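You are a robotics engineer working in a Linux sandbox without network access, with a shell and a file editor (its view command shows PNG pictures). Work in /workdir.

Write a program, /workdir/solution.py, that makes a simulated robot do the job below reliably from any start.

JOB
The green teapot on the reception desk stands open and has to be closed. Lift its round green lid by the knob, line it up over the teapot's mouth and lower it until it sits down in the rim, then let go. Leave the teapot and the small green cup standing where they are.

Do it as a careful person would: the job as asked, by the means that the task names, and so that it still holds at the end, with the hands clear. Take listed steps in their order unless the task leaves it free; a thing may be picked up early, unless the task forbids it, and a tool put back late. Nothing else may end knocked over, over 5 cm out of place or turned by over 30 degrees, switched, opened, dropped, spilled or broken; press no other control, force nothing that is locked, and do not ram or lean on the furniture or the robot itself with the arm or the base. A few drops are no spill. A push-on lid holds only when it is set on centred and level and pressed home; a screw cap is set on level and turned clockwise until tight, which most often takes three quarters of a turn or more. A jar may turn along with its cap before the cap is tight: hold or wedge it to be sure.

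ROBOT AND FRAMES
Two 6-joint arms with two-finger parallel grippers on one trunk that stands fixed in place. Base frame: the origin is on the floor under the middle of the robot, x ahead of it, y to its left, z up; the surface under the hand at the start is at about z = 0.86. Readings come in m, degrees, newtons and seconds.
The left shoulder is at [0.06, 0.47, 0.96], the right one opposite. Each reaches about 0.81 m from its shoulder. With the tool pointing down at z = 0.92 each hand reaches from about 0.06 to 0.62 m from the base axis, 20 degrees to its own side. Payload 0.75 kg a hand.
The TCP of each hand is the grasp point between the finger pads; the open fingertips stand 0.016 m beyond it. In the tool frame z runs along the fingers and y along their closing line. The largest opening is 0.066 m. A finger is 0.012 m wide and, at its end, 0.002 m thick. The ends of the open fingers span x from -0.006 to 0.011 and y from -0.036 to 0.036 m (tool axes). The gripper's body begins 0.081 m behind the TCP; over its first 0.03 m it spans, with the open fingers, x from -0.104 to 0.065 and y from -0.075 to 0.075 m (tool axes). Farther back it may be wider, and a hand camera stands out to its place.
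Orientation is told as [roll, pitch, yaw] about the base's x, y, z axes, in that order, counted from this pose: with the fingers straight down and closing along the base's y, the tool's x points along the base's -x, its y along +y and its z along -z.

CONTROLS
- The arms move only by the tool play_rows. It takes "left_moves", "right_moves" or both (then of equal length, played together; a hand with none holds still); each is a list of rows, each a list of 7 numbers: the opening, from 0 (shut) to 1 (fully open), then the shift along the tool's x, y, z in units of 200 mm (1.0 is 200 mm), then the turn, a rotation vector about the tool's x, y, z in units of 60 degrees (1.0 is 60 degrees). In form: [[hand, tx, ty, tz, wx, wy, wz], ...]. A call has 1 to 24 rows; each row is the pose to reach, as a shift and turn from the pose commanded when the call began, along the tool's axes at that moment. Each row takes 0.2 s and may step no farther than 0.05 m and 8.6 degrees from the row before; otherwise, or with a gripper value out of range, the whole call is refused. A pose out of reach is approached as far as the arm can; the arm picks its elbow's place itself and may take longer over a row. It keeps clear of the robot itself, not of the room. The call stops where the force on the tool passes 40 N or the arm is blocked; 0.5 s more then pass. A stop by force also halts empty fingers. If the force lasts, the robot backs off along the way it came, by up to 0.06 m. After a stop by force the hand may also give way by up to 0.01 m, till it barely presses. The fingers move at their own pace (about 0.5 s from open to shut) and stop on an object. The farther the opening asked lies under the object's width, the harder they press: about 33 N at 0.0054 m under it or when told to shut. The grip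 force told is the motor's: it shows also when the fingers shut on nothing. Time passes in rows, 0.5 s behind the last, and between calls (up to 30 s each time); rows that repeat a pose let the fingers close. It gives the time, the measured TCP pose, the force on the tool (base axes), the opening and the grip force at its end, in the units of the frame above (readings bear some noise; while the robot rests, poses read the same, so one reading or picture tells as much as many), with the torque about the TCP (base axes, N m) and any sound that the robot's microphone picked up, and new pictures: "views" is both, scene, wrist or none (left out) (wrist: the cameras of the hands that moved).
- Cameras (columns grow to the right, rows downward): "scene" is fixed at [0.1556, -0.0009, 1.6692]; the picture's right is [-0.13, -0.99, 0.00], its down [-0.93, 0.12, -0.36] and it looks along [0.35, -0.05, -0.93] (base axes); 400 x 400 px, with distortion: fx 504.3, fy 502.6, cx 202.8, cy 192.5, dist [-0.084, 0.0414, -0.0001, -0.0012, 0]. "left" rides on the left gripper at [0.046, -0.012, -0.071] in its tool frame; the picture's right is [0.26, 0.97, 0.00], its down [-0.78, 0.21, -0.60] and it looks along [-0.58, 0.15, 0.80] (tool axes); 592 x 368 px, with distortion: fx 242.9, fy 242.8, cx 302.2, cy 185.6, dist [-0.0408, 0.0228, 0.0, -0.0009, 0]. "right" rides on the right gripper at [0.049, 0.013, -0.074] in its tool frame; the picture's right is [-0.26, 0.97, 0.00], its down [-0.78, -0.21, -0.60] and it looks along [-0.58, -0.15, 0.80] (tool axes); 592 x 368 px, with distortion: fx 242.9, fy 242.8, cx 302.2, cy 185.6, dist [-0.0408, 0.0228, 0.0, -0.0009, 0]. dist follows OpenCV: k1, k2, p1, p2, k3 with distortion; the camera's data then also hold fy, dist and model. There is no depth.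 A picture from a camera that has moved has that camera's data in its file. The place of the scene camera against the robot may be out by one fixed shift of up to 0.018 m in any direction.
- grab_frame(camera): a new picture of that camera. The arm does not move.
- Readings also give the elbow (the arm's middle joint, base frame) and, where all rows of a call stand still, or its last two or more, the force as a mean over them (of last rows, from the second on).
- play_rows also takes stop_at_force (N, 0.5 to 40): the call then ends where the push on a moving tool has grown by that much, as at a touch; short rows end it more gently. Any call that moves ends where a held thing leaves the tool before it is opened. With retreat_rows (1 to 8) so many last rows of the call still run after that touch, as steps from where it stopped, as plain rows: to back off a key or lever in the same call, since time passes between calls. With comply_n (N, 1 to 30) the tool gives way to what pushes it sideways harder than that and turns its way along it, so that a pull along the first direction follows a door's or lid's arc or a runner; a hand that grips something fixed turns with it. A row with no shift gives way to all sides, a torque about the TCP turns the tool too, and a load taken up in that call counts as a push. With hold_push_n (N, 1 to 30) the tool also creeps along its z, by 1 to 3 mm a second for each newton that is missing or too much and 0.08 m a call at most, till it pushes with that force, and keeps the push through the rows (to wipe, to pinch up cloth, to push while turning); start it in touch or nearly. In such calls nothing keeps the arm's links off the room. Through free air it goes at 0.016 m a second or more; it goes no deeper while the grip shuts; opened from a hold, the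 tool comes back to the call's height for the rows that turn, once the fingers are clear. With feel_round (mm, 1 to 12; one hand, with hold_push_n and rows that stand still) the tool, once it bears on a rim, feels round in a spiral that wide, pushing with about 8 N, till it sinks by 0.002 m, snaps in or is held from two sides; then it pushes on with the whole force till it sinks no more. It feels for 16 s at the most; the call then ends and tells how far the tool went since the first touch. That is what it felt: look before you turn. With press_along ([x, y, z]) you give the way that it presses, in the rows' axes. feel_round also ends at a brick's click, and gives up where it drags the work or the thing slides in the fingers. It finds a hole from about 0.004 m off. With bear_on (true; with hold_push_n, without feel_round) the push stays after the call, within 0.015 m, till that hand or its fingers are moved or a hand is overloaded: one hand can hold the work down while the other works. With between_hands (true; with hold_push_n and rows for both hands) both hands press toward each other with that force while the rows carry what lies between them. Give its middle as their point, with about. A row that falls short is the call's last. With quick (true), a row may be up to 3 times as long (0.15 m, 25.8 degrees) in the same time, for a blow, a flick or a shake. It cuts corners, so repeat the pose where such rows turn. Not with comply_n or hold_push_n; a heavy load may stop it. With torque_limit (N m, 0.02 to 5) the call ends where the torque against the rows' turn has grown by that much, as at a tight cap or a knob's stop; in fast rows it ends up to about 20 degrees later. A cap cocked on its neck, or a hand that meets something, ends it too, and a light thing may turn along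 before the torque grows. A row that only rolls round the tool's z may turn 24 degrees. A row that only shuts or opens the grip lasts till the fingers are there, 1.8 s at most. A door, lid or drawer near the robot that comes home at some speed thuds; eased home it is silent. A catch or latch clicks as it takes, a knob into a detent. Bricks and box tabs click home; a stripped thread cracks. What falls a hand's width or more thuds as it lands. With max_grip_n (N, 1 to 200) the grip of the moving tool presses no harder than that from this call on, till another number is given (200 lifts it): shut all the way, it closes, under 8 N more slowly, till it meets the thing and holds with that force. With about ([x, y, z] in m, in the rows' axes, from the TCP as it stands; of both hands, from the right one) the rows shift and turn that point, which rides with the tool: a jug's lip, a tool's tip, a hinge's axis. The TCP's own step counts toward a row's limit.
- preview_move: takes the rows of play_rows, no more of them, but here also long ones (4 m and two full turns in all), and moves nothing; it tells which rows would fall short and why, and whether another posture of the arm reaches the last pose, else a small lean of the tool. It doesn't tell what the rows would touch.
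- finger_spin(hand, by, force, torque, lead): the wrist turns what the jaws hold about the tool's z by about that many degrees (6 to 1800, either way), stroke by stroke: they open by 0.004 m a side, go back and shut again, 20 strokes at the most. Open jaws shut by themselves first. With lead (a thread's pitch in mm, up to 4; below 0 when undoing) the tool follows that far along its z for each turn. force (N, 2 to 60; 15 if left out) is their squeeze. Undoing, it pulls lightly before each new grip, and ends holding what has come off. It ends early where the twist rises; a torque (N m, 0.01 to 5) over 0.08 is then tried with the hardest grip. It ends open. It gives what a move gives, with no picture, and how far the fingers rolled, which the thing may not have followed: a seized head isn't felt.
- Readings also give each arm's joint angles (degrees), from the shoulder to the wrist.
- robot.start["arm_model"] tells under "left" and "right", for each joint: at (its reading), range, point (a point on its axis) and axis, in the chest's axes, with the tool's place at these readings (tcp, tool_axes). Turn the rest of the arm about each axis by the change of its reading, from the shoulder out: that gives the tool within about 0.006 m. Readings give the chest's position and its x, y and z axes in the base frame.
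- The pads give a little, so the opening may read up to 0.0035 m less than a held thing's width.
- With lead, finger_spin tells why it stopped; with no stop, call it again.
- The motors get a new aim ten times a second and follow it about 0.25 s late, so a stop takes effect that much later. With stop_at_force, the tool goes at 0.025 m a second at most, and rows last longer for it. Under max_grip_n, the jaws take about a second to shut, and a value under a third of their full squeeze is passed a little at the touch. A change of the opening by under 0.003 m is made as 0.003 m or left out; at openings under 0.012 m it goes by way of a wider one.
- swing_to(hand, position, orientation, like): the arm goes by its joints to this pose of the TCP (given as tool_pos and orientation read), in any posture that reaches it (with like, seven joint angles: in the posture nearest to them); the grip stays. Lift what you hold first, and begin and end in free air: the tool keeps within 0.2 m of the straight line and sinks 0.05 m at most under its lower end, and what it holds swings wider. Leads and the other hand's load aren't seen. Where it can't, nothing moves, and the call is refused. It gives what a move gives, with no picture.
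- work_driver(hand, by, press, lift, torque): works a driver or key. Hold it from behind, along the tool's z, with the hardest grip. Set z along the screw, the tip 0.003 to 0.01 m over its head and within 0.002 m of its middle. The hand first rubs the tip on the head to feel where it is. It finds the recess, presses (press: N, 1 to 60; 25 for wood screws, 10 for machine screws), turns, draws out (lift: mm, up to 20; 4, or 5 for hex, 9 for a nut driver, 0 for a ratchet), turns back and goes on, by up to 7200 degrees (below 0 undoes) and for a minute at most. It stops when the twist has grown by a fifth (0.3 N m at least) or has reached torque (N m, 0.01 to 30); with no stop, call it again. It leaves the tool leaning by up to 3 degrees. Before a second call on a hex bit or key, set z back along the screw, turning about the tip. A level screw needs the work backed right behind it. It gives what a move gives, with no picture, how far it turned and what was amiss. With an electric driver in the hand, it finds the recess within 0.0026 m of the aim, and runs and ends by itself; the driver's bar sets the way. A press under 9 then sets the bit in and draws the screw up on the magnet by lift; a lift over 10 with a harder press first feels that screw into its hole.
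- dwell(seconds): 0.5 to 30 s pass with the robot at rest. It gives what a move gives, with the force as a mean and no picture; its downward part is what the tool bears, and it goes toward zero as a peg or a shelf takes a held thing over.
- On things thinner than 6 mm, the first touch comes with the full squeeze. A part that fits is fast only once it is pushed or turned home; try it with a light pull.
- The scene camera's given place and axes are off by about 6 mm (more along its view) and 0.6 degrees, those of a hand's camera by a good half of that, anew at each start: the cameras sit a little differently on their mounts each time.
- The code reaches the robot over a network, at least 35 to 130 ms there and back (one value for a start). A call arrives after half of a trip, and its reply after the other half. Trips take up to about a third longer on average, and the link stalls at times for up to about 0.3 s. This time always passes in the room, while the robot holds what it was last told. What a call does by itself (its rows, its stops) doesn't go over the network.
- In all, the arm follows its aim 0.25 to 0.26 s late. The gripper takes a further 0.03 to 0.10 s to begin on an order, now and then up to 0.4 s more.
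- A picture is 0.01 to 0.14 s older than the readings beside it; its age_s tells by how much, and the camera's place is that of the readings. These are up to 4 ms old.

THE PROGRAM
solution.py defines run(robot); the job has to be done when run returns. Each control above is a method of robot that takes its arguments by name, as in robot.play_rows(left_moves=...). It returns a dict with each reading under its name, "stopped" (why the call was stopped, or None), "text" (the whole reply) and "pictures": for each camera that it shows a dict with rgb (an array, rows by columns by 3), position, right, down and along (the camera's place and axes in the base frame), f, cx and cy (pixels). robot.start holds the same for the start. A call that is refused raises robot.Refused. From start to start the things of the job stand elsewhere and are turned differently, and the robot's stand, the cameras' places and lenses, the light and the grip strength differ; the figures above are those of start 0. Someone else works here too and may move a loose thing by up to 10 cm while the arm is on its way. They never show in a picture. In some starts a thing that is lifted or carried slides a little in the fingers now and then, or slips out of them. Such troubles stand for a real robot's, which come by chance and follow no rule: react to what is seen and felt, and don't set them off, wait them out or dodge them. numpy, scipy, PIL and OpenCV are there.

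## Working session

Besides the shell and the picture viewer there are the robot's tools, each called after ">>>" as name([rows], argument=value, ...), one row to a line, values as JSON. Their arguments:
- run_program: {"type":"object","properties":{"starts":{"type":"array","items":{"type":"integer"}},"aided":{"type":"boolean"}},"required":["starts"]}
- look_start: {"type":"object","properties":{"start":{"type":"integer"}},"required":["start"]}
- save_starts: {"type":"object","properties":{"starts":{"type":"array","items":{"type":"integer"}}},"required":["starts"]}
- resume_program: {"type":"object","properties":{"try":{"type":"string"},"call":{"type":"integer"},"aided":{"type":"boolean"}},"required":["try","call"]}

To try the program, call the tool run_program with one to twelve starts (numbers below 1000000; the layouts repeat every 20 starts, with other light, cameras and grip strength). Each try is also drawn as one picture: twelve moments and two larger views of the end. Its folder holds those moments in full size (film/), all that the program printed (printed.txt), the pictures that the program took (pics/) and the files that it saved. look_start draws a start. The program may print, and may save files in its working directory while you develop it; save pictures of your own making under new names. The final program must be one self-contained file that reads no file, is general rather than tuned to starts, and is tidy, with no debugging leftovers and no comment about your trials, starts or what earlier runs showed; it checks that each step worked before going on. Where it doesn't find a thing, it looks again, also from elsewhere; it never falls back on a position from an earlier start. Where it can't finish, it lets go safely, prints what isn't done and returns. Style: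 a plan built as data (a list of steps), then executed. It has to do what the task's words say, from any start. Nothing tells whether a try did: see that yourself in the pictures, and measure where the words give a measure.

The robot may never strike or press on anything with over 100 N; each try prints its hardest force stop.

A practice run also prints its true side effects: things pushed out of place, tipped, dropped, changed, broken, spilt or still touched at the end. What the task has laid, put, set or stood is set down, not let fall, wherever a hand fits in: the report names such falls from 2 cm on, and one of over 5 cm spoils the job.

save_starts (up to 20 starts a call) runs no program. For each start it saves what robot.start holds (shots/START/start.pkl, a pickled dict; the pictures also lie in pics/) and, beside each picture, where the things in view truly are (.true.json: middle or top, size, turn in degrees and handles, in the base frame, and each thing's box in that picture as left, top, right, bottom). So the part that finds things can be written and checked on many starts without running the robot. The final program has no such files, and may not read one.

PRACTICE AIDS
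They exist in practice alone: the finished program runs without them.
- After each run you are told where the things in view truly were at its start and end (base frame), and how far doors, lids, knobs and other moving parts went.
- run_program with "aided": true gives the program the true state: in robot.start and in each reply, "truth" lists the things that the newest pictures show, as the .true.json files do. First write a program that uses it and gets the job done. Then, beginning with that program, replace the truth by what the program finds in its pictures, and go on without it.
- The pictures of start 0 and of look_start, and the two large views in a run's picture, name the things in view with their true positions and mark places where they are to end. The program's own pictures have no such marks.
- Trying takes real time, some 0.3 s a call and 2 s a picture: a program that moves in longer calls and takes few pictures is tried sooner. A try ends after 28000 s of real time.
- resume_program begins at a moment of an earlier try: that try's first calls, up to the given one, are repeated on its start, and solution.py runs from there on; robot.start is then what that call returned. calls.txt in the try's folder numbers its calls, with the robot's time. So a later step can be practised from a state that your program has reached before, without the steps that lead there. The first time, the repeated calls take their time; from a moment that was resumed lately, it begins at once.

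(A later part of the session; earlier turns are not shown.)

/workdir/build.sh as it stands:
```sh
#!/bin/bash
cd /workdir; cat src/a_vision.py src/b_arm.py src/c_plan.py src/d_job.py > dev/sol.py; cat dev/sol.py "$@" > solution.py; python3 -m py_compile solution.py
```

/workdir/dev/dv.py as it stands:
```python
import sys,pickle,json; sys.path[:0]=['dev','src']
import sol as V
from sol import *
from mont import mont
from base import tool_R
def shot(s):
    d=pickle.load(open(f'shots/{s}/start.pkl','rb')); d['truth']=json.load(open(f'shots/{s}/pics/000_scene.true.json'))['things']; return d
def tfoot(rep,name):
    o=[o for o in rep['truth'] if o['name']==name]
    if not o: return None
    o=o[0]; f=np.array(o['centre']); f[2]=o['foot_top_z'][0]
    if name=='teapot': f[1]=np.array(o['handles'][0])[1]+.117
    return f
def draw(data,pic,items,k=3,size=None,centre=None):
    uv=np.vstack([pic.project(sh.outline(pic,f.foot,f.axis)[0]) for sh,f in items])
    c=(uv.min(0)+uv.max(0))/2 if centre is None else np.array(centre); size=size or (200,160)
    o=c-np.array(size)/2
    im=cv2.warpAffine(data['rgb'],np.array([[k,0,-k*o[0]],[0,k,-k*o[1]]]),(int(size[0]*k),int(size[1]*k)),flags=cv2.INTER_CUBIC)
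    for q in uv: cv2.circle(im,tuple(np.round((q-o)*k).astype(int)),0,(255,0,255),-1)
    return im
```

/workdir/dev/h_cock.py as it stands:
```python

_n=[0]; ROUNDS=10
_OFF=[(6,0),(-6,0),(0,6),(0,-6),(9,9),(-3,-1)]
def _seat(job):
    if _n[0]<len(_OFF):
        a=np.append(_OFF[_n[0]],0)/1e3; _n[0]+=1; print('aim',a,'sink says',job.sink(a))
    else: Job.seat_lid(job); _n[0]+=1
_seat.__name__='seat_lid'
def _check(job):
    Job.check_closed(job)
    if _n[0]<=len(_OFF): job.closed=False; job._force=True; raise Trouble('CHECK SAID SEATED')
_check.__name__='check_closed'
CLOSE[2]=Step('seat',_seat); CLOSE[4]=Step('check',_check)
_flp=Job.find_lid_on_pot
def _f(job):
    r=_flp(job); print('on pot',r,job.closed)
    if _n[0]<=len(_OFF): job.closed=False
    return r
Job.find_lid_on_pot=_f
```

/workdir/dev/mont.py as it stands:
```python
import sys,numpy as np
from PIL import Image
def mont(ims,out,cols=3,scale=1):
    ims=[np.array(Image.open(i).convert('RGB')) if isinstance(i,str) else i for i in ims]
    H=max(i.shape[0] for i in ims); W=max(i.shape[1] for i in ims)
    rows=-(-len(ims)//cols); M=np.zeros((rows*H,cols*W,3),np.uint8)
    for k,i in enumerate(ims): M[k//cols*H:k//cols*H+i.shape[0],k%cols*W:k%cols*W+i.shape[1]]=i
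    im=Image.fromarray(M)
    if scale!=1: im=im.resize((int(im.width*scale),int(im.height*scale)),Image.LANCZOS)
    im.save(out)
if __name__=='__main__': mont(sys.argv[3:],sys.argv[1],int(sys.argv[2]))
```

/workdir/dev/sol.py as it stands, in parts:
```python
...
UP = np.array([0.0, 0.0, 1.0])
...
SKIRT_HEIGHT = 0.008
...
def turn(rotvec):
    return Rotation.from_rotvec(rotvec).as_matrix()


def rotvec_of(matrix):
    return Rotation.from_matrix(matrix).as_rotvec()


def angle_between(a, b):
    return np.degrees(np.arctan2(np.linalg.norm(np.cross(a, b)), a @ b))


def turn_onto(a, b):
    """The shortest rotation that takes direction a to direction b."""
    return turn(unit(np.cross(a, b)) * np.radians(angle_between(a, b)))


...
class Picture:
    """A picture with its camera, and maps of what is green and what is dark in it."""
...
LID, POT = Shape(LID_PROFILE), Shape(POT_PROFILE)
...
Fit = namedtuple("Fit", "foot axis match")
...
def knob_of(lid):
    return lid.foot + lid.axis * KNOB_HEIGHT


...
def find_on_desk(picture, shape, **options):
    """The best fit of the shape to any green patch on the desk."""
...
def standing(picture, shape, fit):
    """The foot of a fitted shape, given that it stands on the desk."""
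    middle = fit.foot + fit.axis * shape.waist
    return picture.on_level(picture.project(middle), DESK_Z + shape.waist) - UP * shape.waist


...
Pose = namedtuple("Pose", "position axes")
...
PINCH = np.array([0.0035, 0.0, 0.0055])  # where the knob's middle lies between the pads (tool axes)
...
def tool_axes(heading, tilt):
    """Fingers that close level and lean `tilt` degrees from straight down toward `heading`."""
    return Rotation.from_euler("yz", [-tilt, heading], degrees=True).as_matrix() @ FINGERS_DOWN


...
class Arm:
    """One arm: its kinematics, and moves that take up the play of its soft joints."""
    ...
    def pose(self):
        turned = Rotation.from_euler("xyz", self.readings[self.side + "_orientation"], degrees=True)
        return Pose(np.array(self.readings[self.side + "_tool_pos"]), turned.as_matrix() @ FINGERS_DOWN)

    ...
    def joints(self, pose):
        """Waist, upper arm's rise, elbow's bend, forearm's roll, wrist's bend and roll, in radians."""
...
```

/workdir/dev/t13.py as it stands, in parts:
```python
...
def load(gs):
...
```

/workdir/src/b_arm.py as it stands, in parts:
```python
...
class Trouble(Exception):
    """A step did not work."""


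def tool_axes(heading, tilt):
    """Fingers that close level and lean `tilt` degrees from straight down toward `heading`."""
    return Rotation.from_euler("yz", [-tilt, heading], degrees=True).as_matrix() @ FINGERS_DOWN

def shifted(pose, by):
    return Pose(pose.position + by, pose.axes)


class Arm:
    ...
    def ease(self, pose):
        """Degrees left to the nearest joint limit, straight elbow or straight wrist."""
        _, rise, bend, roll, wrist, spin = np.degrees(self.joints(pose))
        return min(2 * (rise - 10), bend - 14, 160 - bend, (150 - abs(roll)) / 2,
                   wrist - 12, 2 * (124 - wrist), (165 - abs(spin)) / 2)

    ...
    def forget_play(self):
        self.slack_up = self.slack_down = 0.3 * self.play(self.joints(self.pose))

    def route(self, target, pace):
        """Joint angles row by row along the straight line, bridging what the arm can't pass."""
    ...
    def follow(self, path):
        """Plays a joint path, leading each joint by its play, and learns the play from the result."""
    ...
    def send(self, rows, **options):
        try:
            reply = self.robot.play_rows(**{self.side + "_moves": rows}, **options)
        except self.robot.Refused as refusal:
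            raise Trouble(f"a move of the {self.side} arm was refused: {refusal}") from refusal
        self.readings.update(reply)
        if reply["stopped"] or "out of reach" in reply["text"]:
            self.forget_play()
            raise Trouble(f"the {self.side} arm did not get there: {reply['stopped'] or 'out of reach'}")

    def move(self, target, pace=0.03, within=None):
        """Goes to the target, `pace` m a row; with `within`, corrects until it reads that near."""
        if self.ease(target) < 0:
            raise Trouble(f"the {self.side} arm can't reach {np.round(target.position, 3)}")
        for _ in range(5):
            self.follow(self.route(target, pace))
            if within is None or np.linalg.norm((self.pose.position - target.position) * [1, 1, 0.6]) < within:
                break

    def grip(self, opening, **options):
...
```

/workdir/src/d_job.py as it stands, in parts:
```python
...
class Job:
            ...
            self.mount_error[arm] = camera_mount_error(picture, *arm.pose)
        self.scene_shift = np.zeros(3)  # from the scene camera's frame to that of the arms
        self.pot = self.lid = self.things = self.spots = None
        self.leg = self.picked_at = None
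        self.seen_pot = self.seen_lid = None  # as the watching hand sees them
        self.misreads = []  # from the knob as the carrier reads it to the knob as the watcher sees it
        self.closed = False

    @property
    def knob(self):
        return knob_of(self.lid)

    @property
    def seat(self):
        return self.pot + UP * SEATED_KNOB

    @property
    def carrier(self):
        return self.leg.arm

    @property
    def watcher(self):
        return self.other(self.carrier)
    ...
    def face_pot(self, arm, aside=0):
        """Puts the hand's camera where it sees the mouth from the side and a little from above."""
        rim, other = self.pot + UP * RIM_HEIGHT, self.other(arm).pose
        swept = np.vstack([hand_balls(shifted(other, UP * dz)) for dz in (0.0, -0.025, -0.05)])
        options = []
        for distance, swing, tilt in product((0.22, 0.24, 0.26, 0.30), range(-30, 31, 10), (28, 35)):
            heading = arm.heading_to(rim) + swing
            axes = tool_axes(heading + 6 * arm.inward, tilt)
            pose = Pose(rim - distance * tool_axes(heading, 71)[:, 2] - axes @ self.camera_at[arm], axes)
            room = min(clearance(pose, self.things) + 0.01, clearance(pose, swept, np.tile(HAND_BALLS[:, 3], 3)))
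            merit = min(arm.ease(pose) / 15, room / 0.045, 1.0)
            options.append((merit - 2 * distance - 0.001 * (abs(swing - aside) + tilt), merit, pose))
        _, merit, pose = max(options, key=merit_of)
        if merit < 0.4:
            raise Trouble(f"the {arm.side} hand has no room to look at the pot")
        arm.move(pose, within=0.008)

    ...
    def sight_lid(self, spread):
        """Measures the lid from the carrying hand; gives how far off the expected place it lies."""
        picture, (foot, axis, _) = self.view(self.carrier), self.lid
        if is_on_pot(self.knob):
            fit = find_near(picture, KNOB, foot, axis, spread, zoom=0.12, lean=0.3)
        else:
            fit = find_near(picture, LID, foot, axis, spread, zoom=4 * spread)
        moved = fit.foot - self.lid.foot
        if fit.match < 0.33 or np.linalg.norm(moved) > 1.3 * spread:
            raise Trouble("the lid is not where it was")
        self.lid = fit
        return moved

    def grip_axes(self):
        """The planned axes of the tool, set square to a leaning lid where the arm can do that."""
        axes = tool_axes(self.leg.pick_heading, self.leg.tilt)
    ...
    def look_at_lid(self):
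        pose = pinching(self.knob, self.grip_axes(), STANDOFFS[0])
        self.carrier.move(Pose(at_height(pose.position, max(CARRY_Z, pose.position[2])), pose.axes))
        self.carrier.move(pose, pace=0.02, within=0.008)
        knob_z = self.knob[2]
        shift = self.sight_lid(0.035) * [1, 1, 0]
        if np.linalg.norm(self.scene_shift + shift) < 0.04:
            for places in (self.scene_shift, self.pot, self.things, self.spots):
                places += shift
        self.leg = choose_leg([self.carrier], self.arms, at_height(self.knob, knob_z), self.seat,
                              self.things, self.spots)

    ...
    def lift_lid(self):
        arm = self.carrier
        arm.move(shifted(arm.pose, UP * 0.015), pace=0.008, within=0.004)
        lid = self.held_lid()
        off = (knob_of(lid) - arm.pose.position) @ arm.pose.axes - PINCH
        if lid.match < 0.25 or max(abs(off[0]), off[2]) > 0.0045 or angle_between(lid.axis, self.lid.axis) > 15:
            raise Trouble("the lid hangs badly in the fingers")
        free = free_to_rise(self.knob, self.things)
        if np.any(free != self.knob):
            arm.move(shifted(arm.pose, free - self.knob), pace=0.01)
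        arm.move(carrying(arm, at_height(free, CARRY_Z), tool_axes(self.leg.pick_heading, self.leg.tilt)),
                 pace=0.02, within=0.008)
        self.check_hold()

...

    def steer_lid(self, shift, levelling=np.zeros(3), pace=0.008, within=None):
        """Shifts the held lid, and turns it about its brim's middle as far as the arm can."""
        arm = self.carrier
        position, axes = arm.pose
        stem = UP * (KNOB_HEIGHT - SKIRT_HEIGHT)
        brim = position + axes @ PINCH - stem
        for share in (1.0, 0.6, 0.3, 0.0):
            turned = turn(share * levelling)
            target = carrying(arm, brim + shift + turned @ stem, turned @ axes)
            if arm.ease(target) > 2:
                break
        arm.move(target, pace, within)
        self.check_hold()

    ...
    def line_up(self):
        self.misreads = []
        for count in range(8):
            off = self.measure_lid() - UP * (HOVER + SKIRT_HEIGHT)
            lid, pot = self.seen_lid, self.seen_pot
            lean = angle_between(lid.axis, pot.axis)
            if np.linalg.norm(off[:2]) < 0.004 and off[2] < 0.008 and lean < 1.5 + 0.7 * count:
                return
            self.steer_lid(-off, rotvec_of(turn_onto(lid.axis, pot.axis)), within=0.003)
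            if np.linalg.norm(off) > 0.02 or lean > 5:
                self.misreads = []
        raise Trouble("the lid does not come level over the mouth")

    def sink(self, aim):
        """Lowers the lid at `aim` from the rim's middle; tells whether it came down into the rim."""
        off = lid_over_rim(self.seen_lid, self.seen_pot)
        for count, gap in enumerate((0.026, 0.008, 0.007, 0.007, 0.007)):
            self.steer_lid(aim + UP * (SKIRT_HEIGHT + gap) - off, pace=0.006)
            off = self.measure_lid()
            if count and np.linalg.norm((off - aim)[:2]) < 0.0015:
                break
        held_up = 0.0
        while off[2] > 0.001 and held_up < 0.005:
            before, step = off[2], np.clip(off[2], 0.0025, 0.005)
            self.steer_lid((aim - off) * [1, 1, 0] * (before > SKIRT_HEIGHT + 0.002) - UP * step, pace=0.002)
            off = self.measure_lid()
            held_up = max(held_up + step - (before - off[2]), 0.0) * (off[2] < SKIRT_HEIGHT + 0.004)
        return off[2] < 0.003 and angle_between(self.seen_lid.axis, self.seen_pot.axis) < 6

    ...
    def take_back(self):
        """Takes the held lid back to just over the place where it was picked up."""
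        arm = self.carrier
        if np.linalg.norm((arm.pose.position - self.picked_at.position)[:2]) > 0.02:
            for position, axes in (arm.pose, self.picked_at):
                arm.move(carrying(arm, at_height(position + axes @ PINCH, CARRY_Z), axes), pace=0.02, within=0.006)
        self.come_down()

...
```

View /workdir/runs/014_start16/film.png

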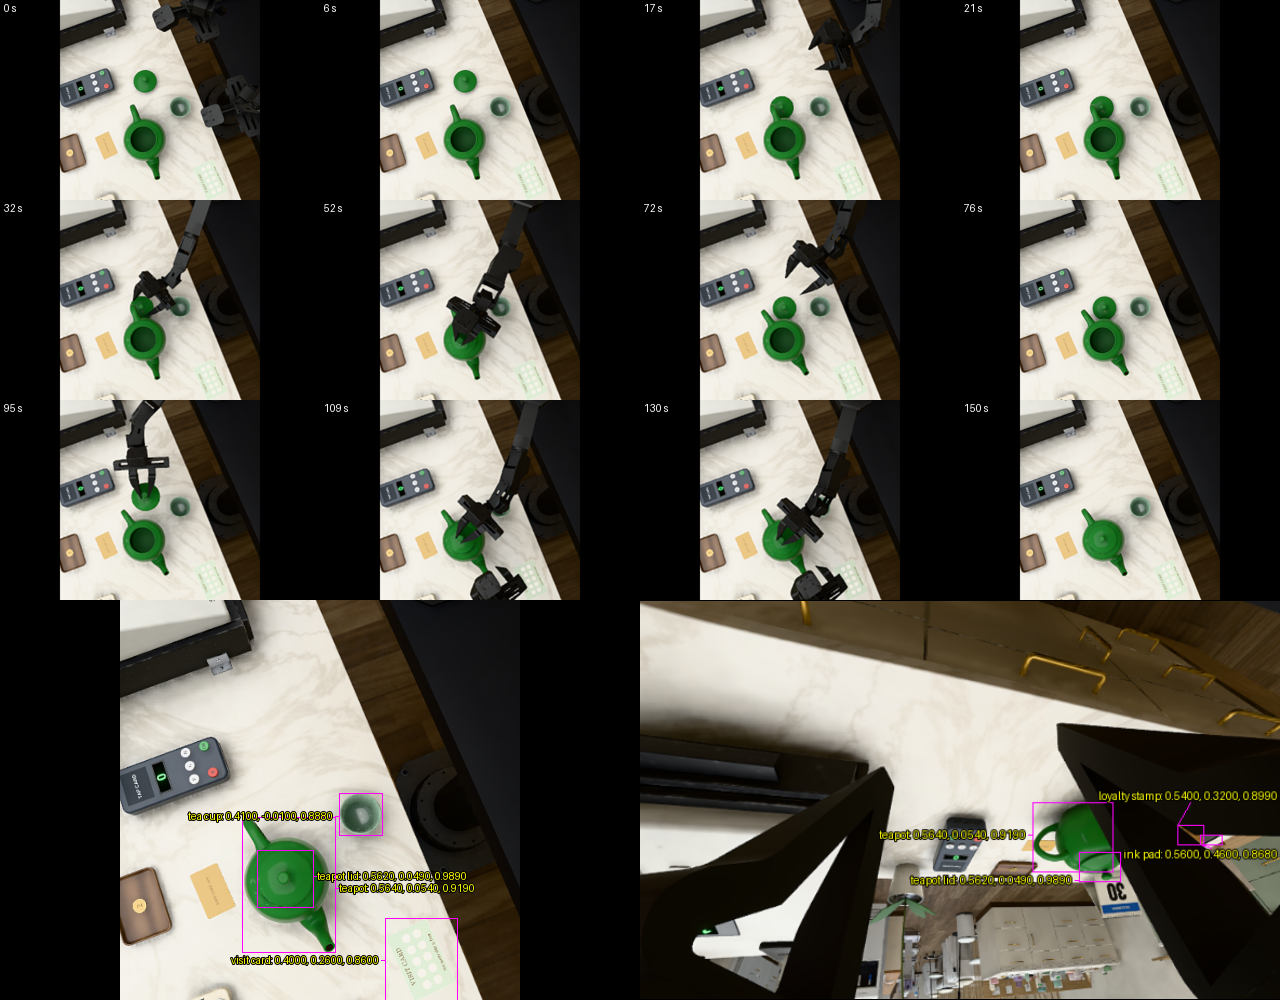

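```bash
cd /workdir && cat > dev/t20.py <<'E'
from dv import *
import glob
np.set_printoptions(precision=1,suppress=True,linewidth=170)
L=pickle.load(open('runs/014_start16/log.pkl','rb'))
for i in range(31,41):
    r=L[i][1]
    if 'right_tool_pos' in r: print(i,np.array(r['right_tool_pos'])*1e3,r['right_joint angles'],r['right_contact_force'])
print(L[35][1]['text'][:600]); print(np.array(L[35][1]['args']['right_moves'])[:,1:4]*200); print(np.array(L[38][1]['args']['right_moves'])[:,1:4]*200)
for run in sorted(glob.glob('runs/00[89]*')+glob.glob('runs/01*')):
    L=pickle.load(open(f'{run}/log.pkl','rb')); out=[]
    for h in('left','right'):
        rd=dict(L[0][1]); a=Arm(None,h,rd); D=[]
        for t,r in L[1:]:
            if h+'_moves' in r['args']:
                rd.update(r); D.append((np.degrees(a.joints(a.pose)[2]),np.linalg.norm(r[h+'_contact_force'])))
        D=np.array(D); k=D[:,1]*np.sin(np.radians(D[:,0])/2)*2; m=D[:,0]<60
        out.append('%s minbend %.0f maxF %.0f@%.0f k %.1f'%(h[0],D[:,0].min(),D[:,1].max(),D[D[:,1].argmax(),0],k[m].max() if m.any() else 0))
    print(run[5:],*out,sep=' | ')
E
python3 dev/t20.py
```

```text
31 [ 557.6   59.6 1046.1] [49.8, 48.5, 0.0, 33.9, -16.7, 41.9, 19.7] [-22.4, -25.7, -7.8]
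32 [ 558.1   59.8 1046.2] [49.8, 48.8, 0.0, 33.4, -16.6, 42.2, 19.6] [-22.6, -26.5, -9.2]
35 [ 556.6   55.3 1050.4] [49.6, 47.0, 0.0, 35.9, -16.7, 41.6, 19.5] [-19.8, -25.6, -8.5]
36 [ 557.1   55.7 1049.1] [49.6, 47.4, 0.0, 35.5, -16.6, 41.8, 19.5] [-16.5, -21.4, -5.2]
37 [ 557.    55.8 1049.1] [49.7, 47.4, 0.0, 35.4, -16.6, 41.8, 19.5] [-17.3, -20.4, -4.9]
38 [ 557.2   59.1 1028.4] [49.8, 47.4, 0.0, 39.6, -18.5, 37.4, 21.5] [24.8, 30.2, 3.2]
39 [ 556.1   55.1 1053.1] [49.8, 45.1, 0.0, 40.4, -19.4, 37.1, 22.3] [6.2, 8.5, -5.6]
40 [ 522.7  -56.4 1048.8] [48.9, 23.0, 0.0, 77.6, -44.1, 33.6, 54.5] [14.7, 17.4, -0.5]
time: 47.4
left_tool_pos: [0.4989, 0.1696, 1.0172]
left_orientation: [0.0, -35.0, -65.2]
left_contact_force: [-3.5, 1.4, -2.1]
left_torque: [-0.06, -0.13, 0.03]
left_gripper_width: 0.0661
left_finger_force: 0.0
left_joint angles: [26.7, 16.3, 0.0, 83.3, 26.0, 54.6, -48.9]
left_elbow: [0.1869, 0.406, 1.2309]
right_tool_pos: [0.5566, 0.0553, 1.0504]
right_orientation: [-0.4, -57.5, 37.0]
right_contact_force: [-19.8, -25.6, -8.5]
right_torque: [0.14, -0.22, 0.04]
right_gripper_width: 0.0186
right_finger_force: 33.1
right_joint angles: [49.6, 47.0, 0.0, 35.9, -16.7, 41.6, 19.5]
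right_elbow: [0.228
[[-19.8  -1.  -18.2]
 [-21.3  -4.  -24.4]
 [-22.9  -6.9 -30.6]
 [-22.9  -6.9 -30.6]]
[[-5.8  0.8 -5.6]
 [-6.5  0.8 -6.4]
 [-6.5  0.8 -6.4]]
008_start0 | l minbend 82 maxF 14@82 k 0.0 | r minbend 32 maxF 35@37 k 23.3
008_start1 | l minbend 44 maxF 23@59 k 22.6 | r minbend 37 maxF 32@37 k 20.0
008_start4 | l minbend 73 maxF 18@73 k 0.0 | r minbend 27 maxF 33@36 k 20.1
009_start11 | l minbend 97 maxF 14@97 k 0.0 | r minbend 92 maxF 18@93 k 0.0
009_start12 | l minbend 45 maxF 19@78 k 6.7 | r minbend 55 maxF 24@55 k 22.5
009_start17 | l minbend 48 maxF 26@51 k 22.1 | r minbend 36 maxF 28@36 k 17.7
009_start19 | l minbend 43 maxF 23@43 k 17.2 | r minbend 33 maxF 22@33 k 12.7
009_start2 | l minbend 39 maxF 21@70 k 19.1 | r minbend 46 maxF 26@46 k 20.4
009_start7 | l minbend 26 maxF 31@26 k 21.0 | r minbend 66 maxF 19@66 k 0.0
010_start11 | l minbend 90 maxF 14@97 k 0.0 | r minbend 52 maxF 28@58 k 27.1
010_start17 | l minbend 44 maxF 28@45 k 22.3 | r minbend 34 maxF 28@34 k 16.2
010_start5 | l minbend 65 maxF 17@69 k 0.0 | r minbend 28 maxF 36@28 k 24.2
010_start7 | l minbend 30 maxF 25@30 k 21.6 | r minbend 64 maxF 19@64 k 0.0
010_start8 | l minbend 92 maxF 15@95 k 0.0 | r minbend 42 maxF 32@44 k 24.2
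011_start10 | l minbend 39 maxF 33@43 k 23.7 | r minbend 36 maxF 34@41 k 23.7
011_start6 | l minbend 48 maxF 24@52 k 21.4 | r minbend 27 maxF 33@27 k 21.5
012_start13 | l minbend 40 maxF 29@40 k 22.0 | r minbend 26 maxF 34@26 k 22.4
012_start14 | l minbend 37 maxF 31@37 k 21.9 | r minbend 25 maxF 34@35 k 23.1
013_start16 | l minbend 32 maxF 33@32 k 25.4 | r minbend 29 maxF 34@29 k 22.5
013_start4 | l minbend 55 maxF 23@60 k 9.3 | r minbend 24 maxF 37@26 k 18.4
013_start5 | l minbend 21 maxF 31@21 k 20.9 | r minbend 31 maxF 34@31 k 22.9
013_start9 | l minbend 49 maxF 23@55 k 21.3 | r minbend 15 maxF 40@22 k 20.9
014_start16 | l minbend 55 maxF 23@60 k 9.5 | r minbend 23 maxF 39@29 k 23.3
014_start3 | l minbend 63 maxF 21@67 k 0.0 | r minbend 27 maxF 40@29 k 24.2
014_start5 | l minbend 55 maxF 20@61 k 19.2 | r minbend 26 maxF 38@31 k 23.3
```

```bash
cd /workdir && cat > dev/t21.py <<'E'
from dv import *
import glob
np.set_printoptions(precision=1,suppress=True,linewidth=170)
for run in sorted(glob.glob('runs/010*')+glob.glob('runs/013*')+glob.glob('runs/014*')):
    L=pickle.load(open(f'{run}/log.pkl','rb'))
    for h in('left','right'):
        rd=dict(L[0][1]); a=Arm(None,h,rd); D=[]; cmd=Pose(a.pose.position,tool_axes(0,0)); o0=rd[h+'_orientation']
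        for t,r in L[1:]:
            if h+'_moves' in r['args']:
                if r['stopped']: break
                rd.update(r); row=np.array(r['args'][h+'_moves'][-1])
                cmd=Pose(cmd.position+cmd.axes@row[1:4]*.2,cmd.axes@turn(np.radians(60*row[4:])))
                j=a.joints(a.pose)
                if j[2]<np.radians(50): D.append(np.r_[np.degrees(a.joints(cmd)-j),(cmd.position-a.pose.position)*1e3])
        if len(D)>3: D=np.array(D); print(run[5:],h[0],o0,len(D),'mid',(D.max(0)+D.min(0))/2,'half',(D.max(0)-D.min(0))/2)
E
python3 dev/t21.py
```

```text
010_start5 r [-0.5, 0.4, 0.0] 13 mid [-0.   1.3  0.1 -1.  -0.8  1.  -0.7  0.1 15.1] half [ 0.2  1.7  0.9  1.3  0.6  1.2  4.2  2.5 17.8]
010_start7 l [0.5, 0.4, 0.0] 5 mid [-0.1  1.   0.5  0.5 -0.8 -0.6  0.5 -0.8 17.6] half [ 0.2  1.6  1.4  0.7  0.8  0.9  2.9  0.9 19.5]
010_start8 r [-0.5, 0.6, 0.0] 11 mid [-0.1  1.2  0.5 -0.3 -1.   0.7  0.5 -0.5 10.7] half [ 0.2  1.6  0.5  0.5  0.5  0.6  2.7  2.1 21.6]
013_start4 r [-0.5, 0.6, 0.1] 13 mid [-0.1  1.7  0.9 -0.5 -0.9  0.9 -0.8 -4.  18.7] half [ 0.2  1.4  0.7  0.4  0.6  0.5  3.3  2.9 19.2]
013_start5 l [0.8, 0.4, 0.0] 9 mid [ 0.   1.   0.4  1.  -0.9 -1.1  1.   0.4 17.1] half [ 0.2  1.6  1.4  0.7  0.8  0.8  2.3  3.6 18. ]
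013_start9 r [-0.5, 0.6, 0.0] 14 mid [-0.1  1.9  1.3 -0.7 -1.3  0.9 -1.5 -3.  17.7] half [ 0.3  1.5  1.2  0.6  0.6  0.7  4.1  3.3 16.4]
014_start3 r [-0.6, 0.6, 0.1] 25 mid [ 0.1  1.8  1.5 -0.5 -1.7  0.4 -0.8 -1.9 12.3] half [ 0.2  2.   1.5  0.6  0.9  0.6  3.5  3.6 22.4]
014_start5 r [-0.5, 0.4, 0.0] 24 mid [ 0.   1.2 -0.1 -0.7 -0.5  0.6 -0.5 -1.4 15.3] half [ 0.2  1.7  1.   0.8  0.8  0.9  3.3  4.  22.1]
```

```bash
cd /workdir && python3 dev/rep.py s runs/014_start16 | tail -12 | cut -c1-150;  python3 dev/rep.py s runs/014_start5 runs/014_start3 | grep -vE "find_|choose_" | cut -c1-150
```

```text
84 0 seat_lid see l P0.54 D0.60 off[-0.2  1.7  7.3] ax[-4.3 -5. ] | true[ 2. -8.  6.] tilt 5 POT-74.0
86 0 seat_lid see l P0.55 D0.57 off[-0.4  2.8  5.6] ax[-4.5 -5.2] | true[ 2. -7.  4.] tilt 6 POT-74.0
90 0 seat_lid see l P0.79 | true[-1. -2. 38.] tilt 4 POT-76.0
91 0 seat_lid see l P0.75 L0.65 off[-2.3  6.2 38.5] ax[-3.5 -2.1] | true[-1. -2. 38.] tilt 4 POT-76.0
93 0 seat_lid see l P0.76 L0.72 off[-1.8 -2.3 36.7] ax[-0.   0.4] | true[ 0. -9. 37.] tilt 0 POT-76.0
95 0 seat_lid see l P0.76 L0.50 off[ 0.5  1.9 34.1] ax[-1.3  3.8] | true[ 1. -2. 34.] tilt 0 POT-76.0
97 0 seat_lid see l P0.61 D0.37 off[-1.1  2.3 11.8] ax[-1.   1.5] | true[ 0. -2. 10.] tilt 1 POT-76.0
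99 0 seat_lid see l P0.61 D0.56 off[-1.3  3.7 11.5] ax[-0.7 -0.1] | true[ 0. -2. 10.] tilt 1 POT-76.0
101 0 seat_lid see l P0.60 D0.62 off[-1.4  5.4  5.8] ax[-0.4 -0.9] | true[ 0. -1.  4.] tilt 1 POT-76.0
103 0 seat_lid see l P0.65 D0.55 off[-0.3  6.2  2.2] ax[-0.5 -1.6] | true[ 1. -1.  0.] tilt 0 POT-76.0
107 0 check_clo see l C0.73 D0.72 D0.63 D0.69 D0.68 off[-2.  -2.6  0.1] ax[ 1.  -3.4] | true[-2. -4.  0.] tilt 0 POT-76.0
111 0 check_clo see r C0.69 D0.85 D0.84 D0.84 D0.85 off[-2.5  1.  -0. ] ax[-1.   0.7] | true[-2. -4.  0.] tilt 0 POT-76.0
== runs/014_start5
      >> leg ('right', 61, -14, 26, 0.11, None, array([0., 0.]))
8 0 look_at_l see r L0.74 | true[ -70. -200. -109.] tilt 0
      >> leg ('right', 61, -12, 27, 0.08, None, array([-3., 17.]))
10 0 reach_kno see r L0.14 | true[ -41. -132. -109.] tilt 0
      >> trouble the lid is not where it was
      >> leg ('right', 61, 71, 27, 0.08, None, array([-3., 17.]))
20 0 look_at_l see r L0.74 | true[ -41. -132. -109.] tilt 0
      >> leg ('right', 61, 70, 26, 0.1, None, array([5., 3.]))
22 0 reach_kno see r L0.77 | true[ -41. -132. -109.] tilt 0
24 0 reach_kno see r L0.62 | true[ -41. -132. -109.] tilt 0
26 0 reach_kno see r L0.52 | true[ -41. -132. -109.] tilt 0
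29 0 lift_lid see r L0.52 | true[ -41. -132.  -99.] tilt 0
34 0 watch_mou see l P0.72 | true[16. -5. 32.] tilt 2
35 0 line_up see l P0.65 L0.59 off[14.9 -4.4 32.3] ax[-1.2  2.2] | true[16. -5. 32.] tilt 2
37 0 line_up see l P0.64 L0.53 off[ 0.2 -0.  37.5] ax[0.8 2.8] | true[ 1. -1. 39.] tilt 1
39 0 line_up see l P0.64 L0.73 off[ 0.9 -0.7 40.3] ax[-0.3 -2.6] | true[ 2. -3. 41.] tilt 3
41 0 seat_lid see l P0.63 L0.71 off[ 1.5 -1.1 43.3] ax[-4.8 -3.9] | true[ 2. -3. 44.] tilt 6
43 0 seat_lid see l P0.64 L0.46 off[ 2.  -2.2 35.9] ax[-6.4 -0.8] | true[ 1. -2. 37.] tilt 7
45 0 seat_lid see l P0.56 L0.66 off[ 0.7 -0.1 16.4] ax[-5.4 -3.7] | true[ 0.  0. 17.] tilt 7
47 0 seat_lid see l P0.54 D0.64 off[ 0.2 -1.  10.6] ax[-5.2 -5.9] | true[-1. -1. 10.] tilt 7
49 0 seat_lid see l P0.54 D0.62 off[0.2 1.  7.3] ax[-5.5 -6.8] | true[-1.  0.  7.] tilt 7
51 0 seat_lid see l P0.57 D0.62 off[0.2 1.4 4.1] ax[-5.7 -7. ] | true[0. 0. 4.] tilt 7
53 0 seat_lid see l P0.56 D0.62 off[0.4 1.5 4. ] ax[-5.8 -7.2] | true[0. 0. 4.] tilt 7
56 0 seat_lid see l P0.66 | true[-1.  0. 27.] tilt 7
57 0 seat_lid see l P0.58 L0.51 off[ 0.5 -0.3 26.6] ax[-5.5 -2.2] | true[-1.  0. 27.] tilt 7
60 0 seat_lid see l P0.62 L0.50 off[-2.1  3.4 40.7] ax[1.1 1.1] | true[-2.  2. 42.] tilt 3
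62 0 seat_lid see l P0.59 L0.66 off[-1.4  2.8 32.2] ax[ 1.4 -1.9] | true[-1.  2. 33.] tilt 3
64 0 seat_lid see l P0.56 L0.66 off[ 0.2  2.6 15.9] ax[ 1.  -1.2] | true[ 1.  2. 16.] tilt 3
66 0 seat_lid see l P0.55 D0.62 off[ 0.3  3.  12. ] ax[ 1.2 -3.4] | true[ 0.  3. 11.] tilt 3
68 0 seat_lid see l P0.54 D0.59 off[-0.3  4.8  7.8] ax[ 0.6 -4.1] | true[0. 4. 7.] tilt 3
70 0 seat_lid see l P0.54 D0.62 off[-0.7  4.5  3.9] ax[ 0.6 -4.8] | true[0. 3. 3.] tilt 2
72 0 seat_lid see l P0.54 D0.68 off[-0.3  4.4  1.7] ax[ 1.1 -5. ] | true[1. 3. 1.] tilt 2
74 0 seat_lid see l P0.58 D0.65 off[0.3 5.7 1.3] ax[ 1.  -4.7] | true[1. 4. 2.] tilt 2
78 0 check_clo see l C0.65 D0.80 D0.79 D0.79 D0.80 off[ 1.9 -2.   0.3] ax[ 2.1 -6.2] | true[0. 3. 0.] tilt 0
82 0 check_clo see r C0.65 D0.67 D0.70 D0.66 D0.68 off[-1.6  1.6  0.2] ax[0.5 0.8] | true[0. 3. 0.] tilt 0
== runs/014_start3
      >> leg ('right', 56, -9, 30, 0.3, None, array([0., 0.]))
8 0 look_at_l see r L0.77 | true[ -70. -200. -109.] tilt 0
      >> leg ('right', 51, -3, 27, 0.4, None, array([ -2., -39.]))
10 0 reach_kno see r L0.88 | true[-125. -235. -109.] tilt 0
      >> trouble the lid is not where it was
      >> leg ('right', 46, -1, 37, 0.39, None, array([ -2., -39.]))
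19 0 look_at_l see r L0.78 | true[-130. -238. -109.] tilt 0
      >> leg ('right', 46, -1, 38, 0.4, None, array([ -5., -35.]))
21 0 reach_kno see r L0.95 | true[-130. -238. -109.] tilt 0
23 0 reach_kno see r L0.79 | true[-130. -238. -109.] tilt 0
25 0 reach_kno see r L0.90 | true[-130. -238. -109.] tilt 0
28 0 lift_lid see r L0.90 | true[-129. -241.  -97.] tilt 1
32 0 watch_mou see l P0.67 | true[-14. -17.  46.] tilt 7
33 0 line_up see l P0.59 L0.75 off[-12.2 -17.   45. ] ax[-6.7  1.3] | true[-14. -17.  46.] tilt 7
35 0 line_up see l P0.60 L0.60 off[ 1.9 -0.6 39.8] ax[-3.6 -1.6] | true[ 2. -1. 41.] tilt 3
37 0 line_up see l P0.60 L0.67 off[ 3.5  2.9 42.3] ax[-3.6 -3.1] | true[ 3.  2. 43.] tilt 4
39 0 line_up see l P0.60 L0.54 off[-0.1  0.5 37.6] ax[-4.1 -1.4] | true[-1.  1. 38.] tilt 3
41 0 line_up see l P0.60 L0.55 off[ 1.1  0.6 39.3] ax[-2.  -2.9] | true[ 1.  0. 40.] tilt 3
43 0 seat_lid see l P0.60 L0.64 off[-0.2 -0.7 34.4] ax[-4.9 -4.6] | true[-1.  0. 35.] tilt 7
45 0 seat_lid see l P0.60 L0.48 off[ 1.3  1.6 37.3] ax[-7.2 -5.4] | true[-1.  2. 38.] tilt 7
47 0 seat_lid see l P0.56 L0.62 off[-2.  -0.6 14.6] ax[-5.  -4.6] | true[-4.  0. 16.] tilt 7
49 0 seat_lid see l P0.57 L0.63 off[-0.3 -1.2 14.1] ax[-4.5 -4.5] | true[-1. -1. 15.] tilt 7
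51 0 seat_lid see l P0.56 D0.68 off[ 0.7  0.2 10.4] ax[-3.7 -6.6] | true[-1.  0. 10.] tilt 7
53 0 seat_lid see l P0.55 D0.50 off[-0.8  0.9  4.7] ax[-3.5 -7.3] | true[-1.  1.  5.] tilt 7
55 0 seat_lid see l P0.56 D0.57 off[-0.6  1.8  3.9] ax[-3.1 -7.7] | true[-1.  1.  4.] tilt 7
57 0 seat_lid see l P0.56 D0.56 off[1.  2.2 2.1] ax[-2.6 -7.1] | true[-1.  2.  2.] tilt 4
60 0 seat_lid see l P0.66 | true[-2.  1. 31.] tilt 4
61 0 seat_lid see l P0.59 L0.62 off[-1.4  0.8 30.4] ax[-1.5 -2.5] | true[-2.  1. 31.] tilt 4
63 0 seat_lid see l P0.64 L0.66 off[ 0.9  2.  36. ] ax[ 0.1 -1. ] | true[ 2.  0. 36.] tilt 1
65 0 seat_lid see l P0.63 L0.56 off[-1.6  2.4 38.7] ax[-0.1  0.3] | true[-1.  1. 39.] tilt 1
67 0 seat_lid see l P0.55 L0.52 off[-2.3  2.9 16.5] ax[-0.  -0.2] | true[-2.  3. 17.] tilt 1
69 0 seat_lid see l P0.54 L0.65 off[-2.5  3.3 12. ] ax[ 0.1 -0.6] | true[-2.  3. 12.] tilt 1
71 0 seat_lid see l P0.54 D0.64 off[-2.3  2.3  7. ] ax[ 0.1 -2.4] | true[-2.  3.  7.] tilt 1
73 0 seat_lid see l P0.53 D0.61 off[-1.8  2.7  4.5] ax[ 0.5 -3.4] | true[-2.  3.  4.] tilt 1
75 0 seat_lid see l P0.54 D0.66 off[-1.7  2.3  1.4] ax[ 0.7 -3.8] | true[-1.  2.  1.] tilt 1
77 0 seat_lid see l P0.54 D0.67 off[-1.6  2.5  0.7] ax[ 0.7 -3.8] | true[-1.  2.  0.] tilt 1
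81 0 check_clo see l C0.73 D0.78 D0.78 D0.78 D0.76 off[-2.   3.1  0.2] ax[-0.4  0.6] | true[-1.  2.  0.] tilt 0
85 0 check_clo see r C0.65 D0.61 D0.63 D0.61 D0.61 off[ 4.8 -0.2  0.4] ax[ 8.4 -0.1] | true[-1.  2.  0.] tilt 0
```

```bash
cd /workdir && cat > dev/t22.py <<'E'
from dv import *
import glob
np.set_printoptions(precision=0,suppress=True,linewidth=170)
A=[]
for run in sorted(glob.glob('runs/00[89]*')+glob.glob('runs/01*')):
    L=pickle.load(open(f'{run}/log.pkl','rb')); E=pickle.load(open(f'{run}/ev.pkl','rb'))
    i=[k for k,(t,r) in enumerate(L) if t=='find_lid'][0]; r=L[i][1]; pic=Picture(r['pictures']['scene'])
    l=standing(pic,LID,find_on_desk(pic,LID)); p=standing(pic,POT,find_on_desk(pic,POT,open_mouth=True))
    el=l-tfoot(r,'teapot lid'); ep=p-tfoot(r,'teapot'); tp=tfoot(r,'teapot')
    F=[(e[0],Fit(*e[3][1])) for e in E if e[2]=='fit' and e[1] in('look_at_lid','reach_knob') and e[3][0]=='LID']
    e1=knob_of(F[0][1])-tfoot(L[F[0][0]][1],'teapot lid')
    g=[k for k,(t,r) in enumerate(L) if t=='grip_knob']
    s=[k for k,(t,r) in enumerate(L) if t=='seat_lid' and 'camera' in r['args']]
    if not g or not s: continue
    k,f=[x for x in F if x[0]<g[0]][-1]; eg=knob_of(f)-tfoot(L[k][1],'teapot lid')
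    r=L[s[0]-1][1]; h=[k for k in r['args'] if k.endswith('_moves')][0][:-6]; a=Arm(None,h,{**L[0][1],**r}); rr=L[s[0]][1]
    es=a.pose.position+a.pose.axes@PINCH-tfoot(rr,'teapot lid')
    A.append([ep-es,ep-el+e1-es,ep-el+eg-es,ep+(e1-el)/2-es]); print(run[5:],h[0],*[x[:2]*1e3 for x in A[-1]])
print(np.sqrt((np.array(A)[:,:,:2]**2).mean(0))*1e3)
E
python3 dev/t22.py
```

```text
008_start0 r [ 10. -16.] [5. 6.] [2. 8.] [ 8. -5.]
008_start1 l [-7.  2.] [6. 8.] [6. 3.] [-0.  5.]
008_start4 r [-2. 13.] [ 1. -1.] [3. 1.] [-0.  6.]
009_start12 l [18. 18.] [-2. -9.] [-1.  0.] [8. 5.]
009_start17 l [-5. 15.] [3. 2.] [-1.  3.] [-1.  8.]
009_start19 l [-11.   1.] [ 0. 12.] [0. 3.] [-5.  6.]
009_start2 l [5. 9.] [-4. -5.] [-0.  1.] [0. 2.]
009_start7 l [10. 12.] [2. 1.] [1. 1.] [6. 6.]
010_start11 r [ 18. -19.] [-7.  8.] [-11.  -5.] [ 5. -5.]
010_start17 l [-9. 12.] [3. 6.] [-4.  1.] [-3.  9.]
010_start5 r [ 9. -8.] [6. 8.] [ 8. -3.] [7. 0.]
010_start7 l [ 8. 12.] [3. 7.] [-0.  2.] [6. 9.]
010_start8 r [-4. 14.] [3. 1.] [1. 6.] [-0.  7.]
011_start10 r [4. 2.] [-12.   9.] [-8.  2.] [-4.  6.]
011_start6 l [10.  1.] [2. 1.] [ 1. -1.] [6. 1.]
012_start13 l [-18.  15.] [ 5. 12.] [ 2. -1.] [-7. 13.]
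012_start14 r [-19.  13.] [ 1. -5.] [3. 0.] [-9.  4.]
013_start16 l [-9. 12.] [ 7. 17.] [ 4. 11.] [-1. 14.]
013_start4 r [-5. 12.] [ 1. -1.] [-0. -0.] [-2.  6.]
013_start5 l [-12.  -7.] [-16.   9.] [-14.   5.] [-14.   1.]
013_start9 r [-1. 11.] [-0. -8.] [-0. -1.] [-1.  2.]
014_start16 r [-5. -1.] [6. 4.] [0. 1.] [1. 1.]
014_start3 r [-10.  19.] [-10. -22.] [  4. -12.] [-10.  -1.]
014_start5 r [12. -7.] [9. 9.] [11. -4.] [11.  1.]
[[10. 12.]
 [ 6.  9.]
 [ 5.  5.]
 [ 6.  6.]]
```

```bash
cd /workdir && python3 - <<'E'
def rep(s,a,b):
    assert s.count(a)==1,(s.count(a),a); return s.replace(a,b)
p='src/b_arm.py'; s=open(p).read()
s=rep(s,'''    """A step did not work."""
''','''    """A step did not work."""


class Stall(Trouble):
    """A force stop of an outstretched arm, where the joints' friction alone may read that high."""
''')
s=rep(s,'''        self.slack_up = self.slack_down = 0.3 * self.play(self.joints(self.pose))
''','''        """Takes the arm as hanging from its aim: all of the shoulder's play lies above."""
        play = self.play(self.joints(self.pose))
        self.slack_up = play * [0.5, 1.0, 0.5, 0.5, 0.5, 0.5]
        self.slack_down = play - self.slack_up
''')
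s=rep(s,'''            raise Trouble(f"the {self.side} arm did not get there: {reply['stopped'] or 'out of reach'}")
''','''            why, outstretched = reply["stopped"] or "out of reach", self.joints(self.pose)[2] < np.radians(45)
            raise (Stall if outstretched and "force" in why else Trouble)(f"the {self.side} arm fell short: {why}")
''')
s=rep(s,'''        for _ in range(5):
            self.follow(self.route(target, pace))
            if within is None or np.linalg.norm((self.pose.position - target.position) * [1, 1, 0.6]) < within:
                break
''','''        for count in range(5):
            try:
                self.follow(self.route(target, pace))
            except Stall:
                if count == 4:
                    raise
                continue
            if within is None or np.linalg.norm((self.pose.position - target.position) * [1, 1, 0.6]) < within:
                break
''')
open(p,'w').write(s)
p='src/d_job.py'; s=open(p).read()
s=rep(s,"merit = min(arm.ease(pose) / 15, room / 0.045, 1.0)","merit = min(arm.ease(pose) / 20, room / 0.045, 1.0)")
s=rep(s,"        if merit < 0.4:\n","        if merit < 0.35:\n")
s=rep(s,'''        """Measures the lid from the carrying hand; gives how far off the expected place it lies."""''','''        """Measures the lid from the carrying hand, and moves the map of the desk along with it."""''')
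s=rep(s,'''        self.lid = fit
        return moved
''','''        self.lid = fit
        if np.linalg.norm((self.scene_shift + moved)[:2]) < 0.05:
            for places in (self.scene_shift, self.pot, self.things, self.spots):
                places += moved * [1, 1, 0]
''')
s=rep(s,'''        shift = self.sight_lid(0.035) * [1, 1, 0]
        if np.linalg.norm(self.scene_shift + shift) < 0.04:
            for places in (self.scene_shift, self.pot, self.things, self.spots):
                places += shift
''','''        self.sight_lid(0.04)
''')
s=rep(s,'''            arm.move(shifted(arm.pose, free - self.knob), pace=0.01)
''','''            arm.move(shifted(arm.pose, free - self.knob), pace=0.01)
            self.picked_at = shifted(self.picked_at, free - self.knob)
''')
s=rep(s,'''    def steer_lid(self, shift, levelling=np.zeros(3), pace=0.008, within=None):
        """Shifts the held lid, and turns it about its brim's middle as far as the arm can."""
''','''    @property
    def lean(self):
        return angle_between(self.seen_lid.axis, self.seen_pot.axis)

    def steer_lid(self, shift, level=False, pace=0.008, within=None):
        """Shifts the held lid; with `level`, also turns it level about its brim's middle as far as the arm can."""
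''')
s=rep(s,'''        for share in (1.0, 0.6, 0.3, 0.0):
''','''        levelling = level * rotvec_of(turn_onto(self.seen_lid.axis, self.seen_pot.axis))
        for share in (1.0, 0.6, 0.3, 0.0):
''')
s=rep(s,'''            lid, pot = self.seen_lid, self.seen_pot
            lean = angle_between(lid.axis, pot.axis)
            if np.linalg.norm(off[:2]) < 0.004 and off[2] < 0.008 and lean < 1.5 + 0.7 * count:
                return
            self.steer_lid(-off, rotvec_of(turn_onto(lid.axis, pot.axis)), within=0.003)
            if np.linalg.norm(off) > 0.02 or lean > 5:
''','''            if np.linalg.norm(off[:2]) < 0.004 and off[2] < 0.008 and self.lean < 1.5 + 0.8 * count:
                return
            self.steer_lid(-off, level=True, within=0.003)
            if np.linalg.norm(off) > 0.02 or self.lean > 5:
''')
s=rep(s,"self.steer_lid(aim + UP * (SKIRT_HEIGHT + gap) - off, pace=0.006)","self.steer_lid(aim + UP * (SKIRT_HEIGHT + gap) - off, level=count == 1 and self.lean > 3.5, pace=0.006)")
s=rep(s,"return off[2] < 0.003 and angle_between(self.seen_lid.axis, self.seen_pot.axis) < 6","return off[2] < 0.003 and self.lean < 6")
s=rep(s,"to just over the place where it was picked up","to just over the place from which it rose")
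open(p,'w').write(s)
E
bash build.sh dev/spy.py dev/h_cock.py
```

```text
(no output)
```

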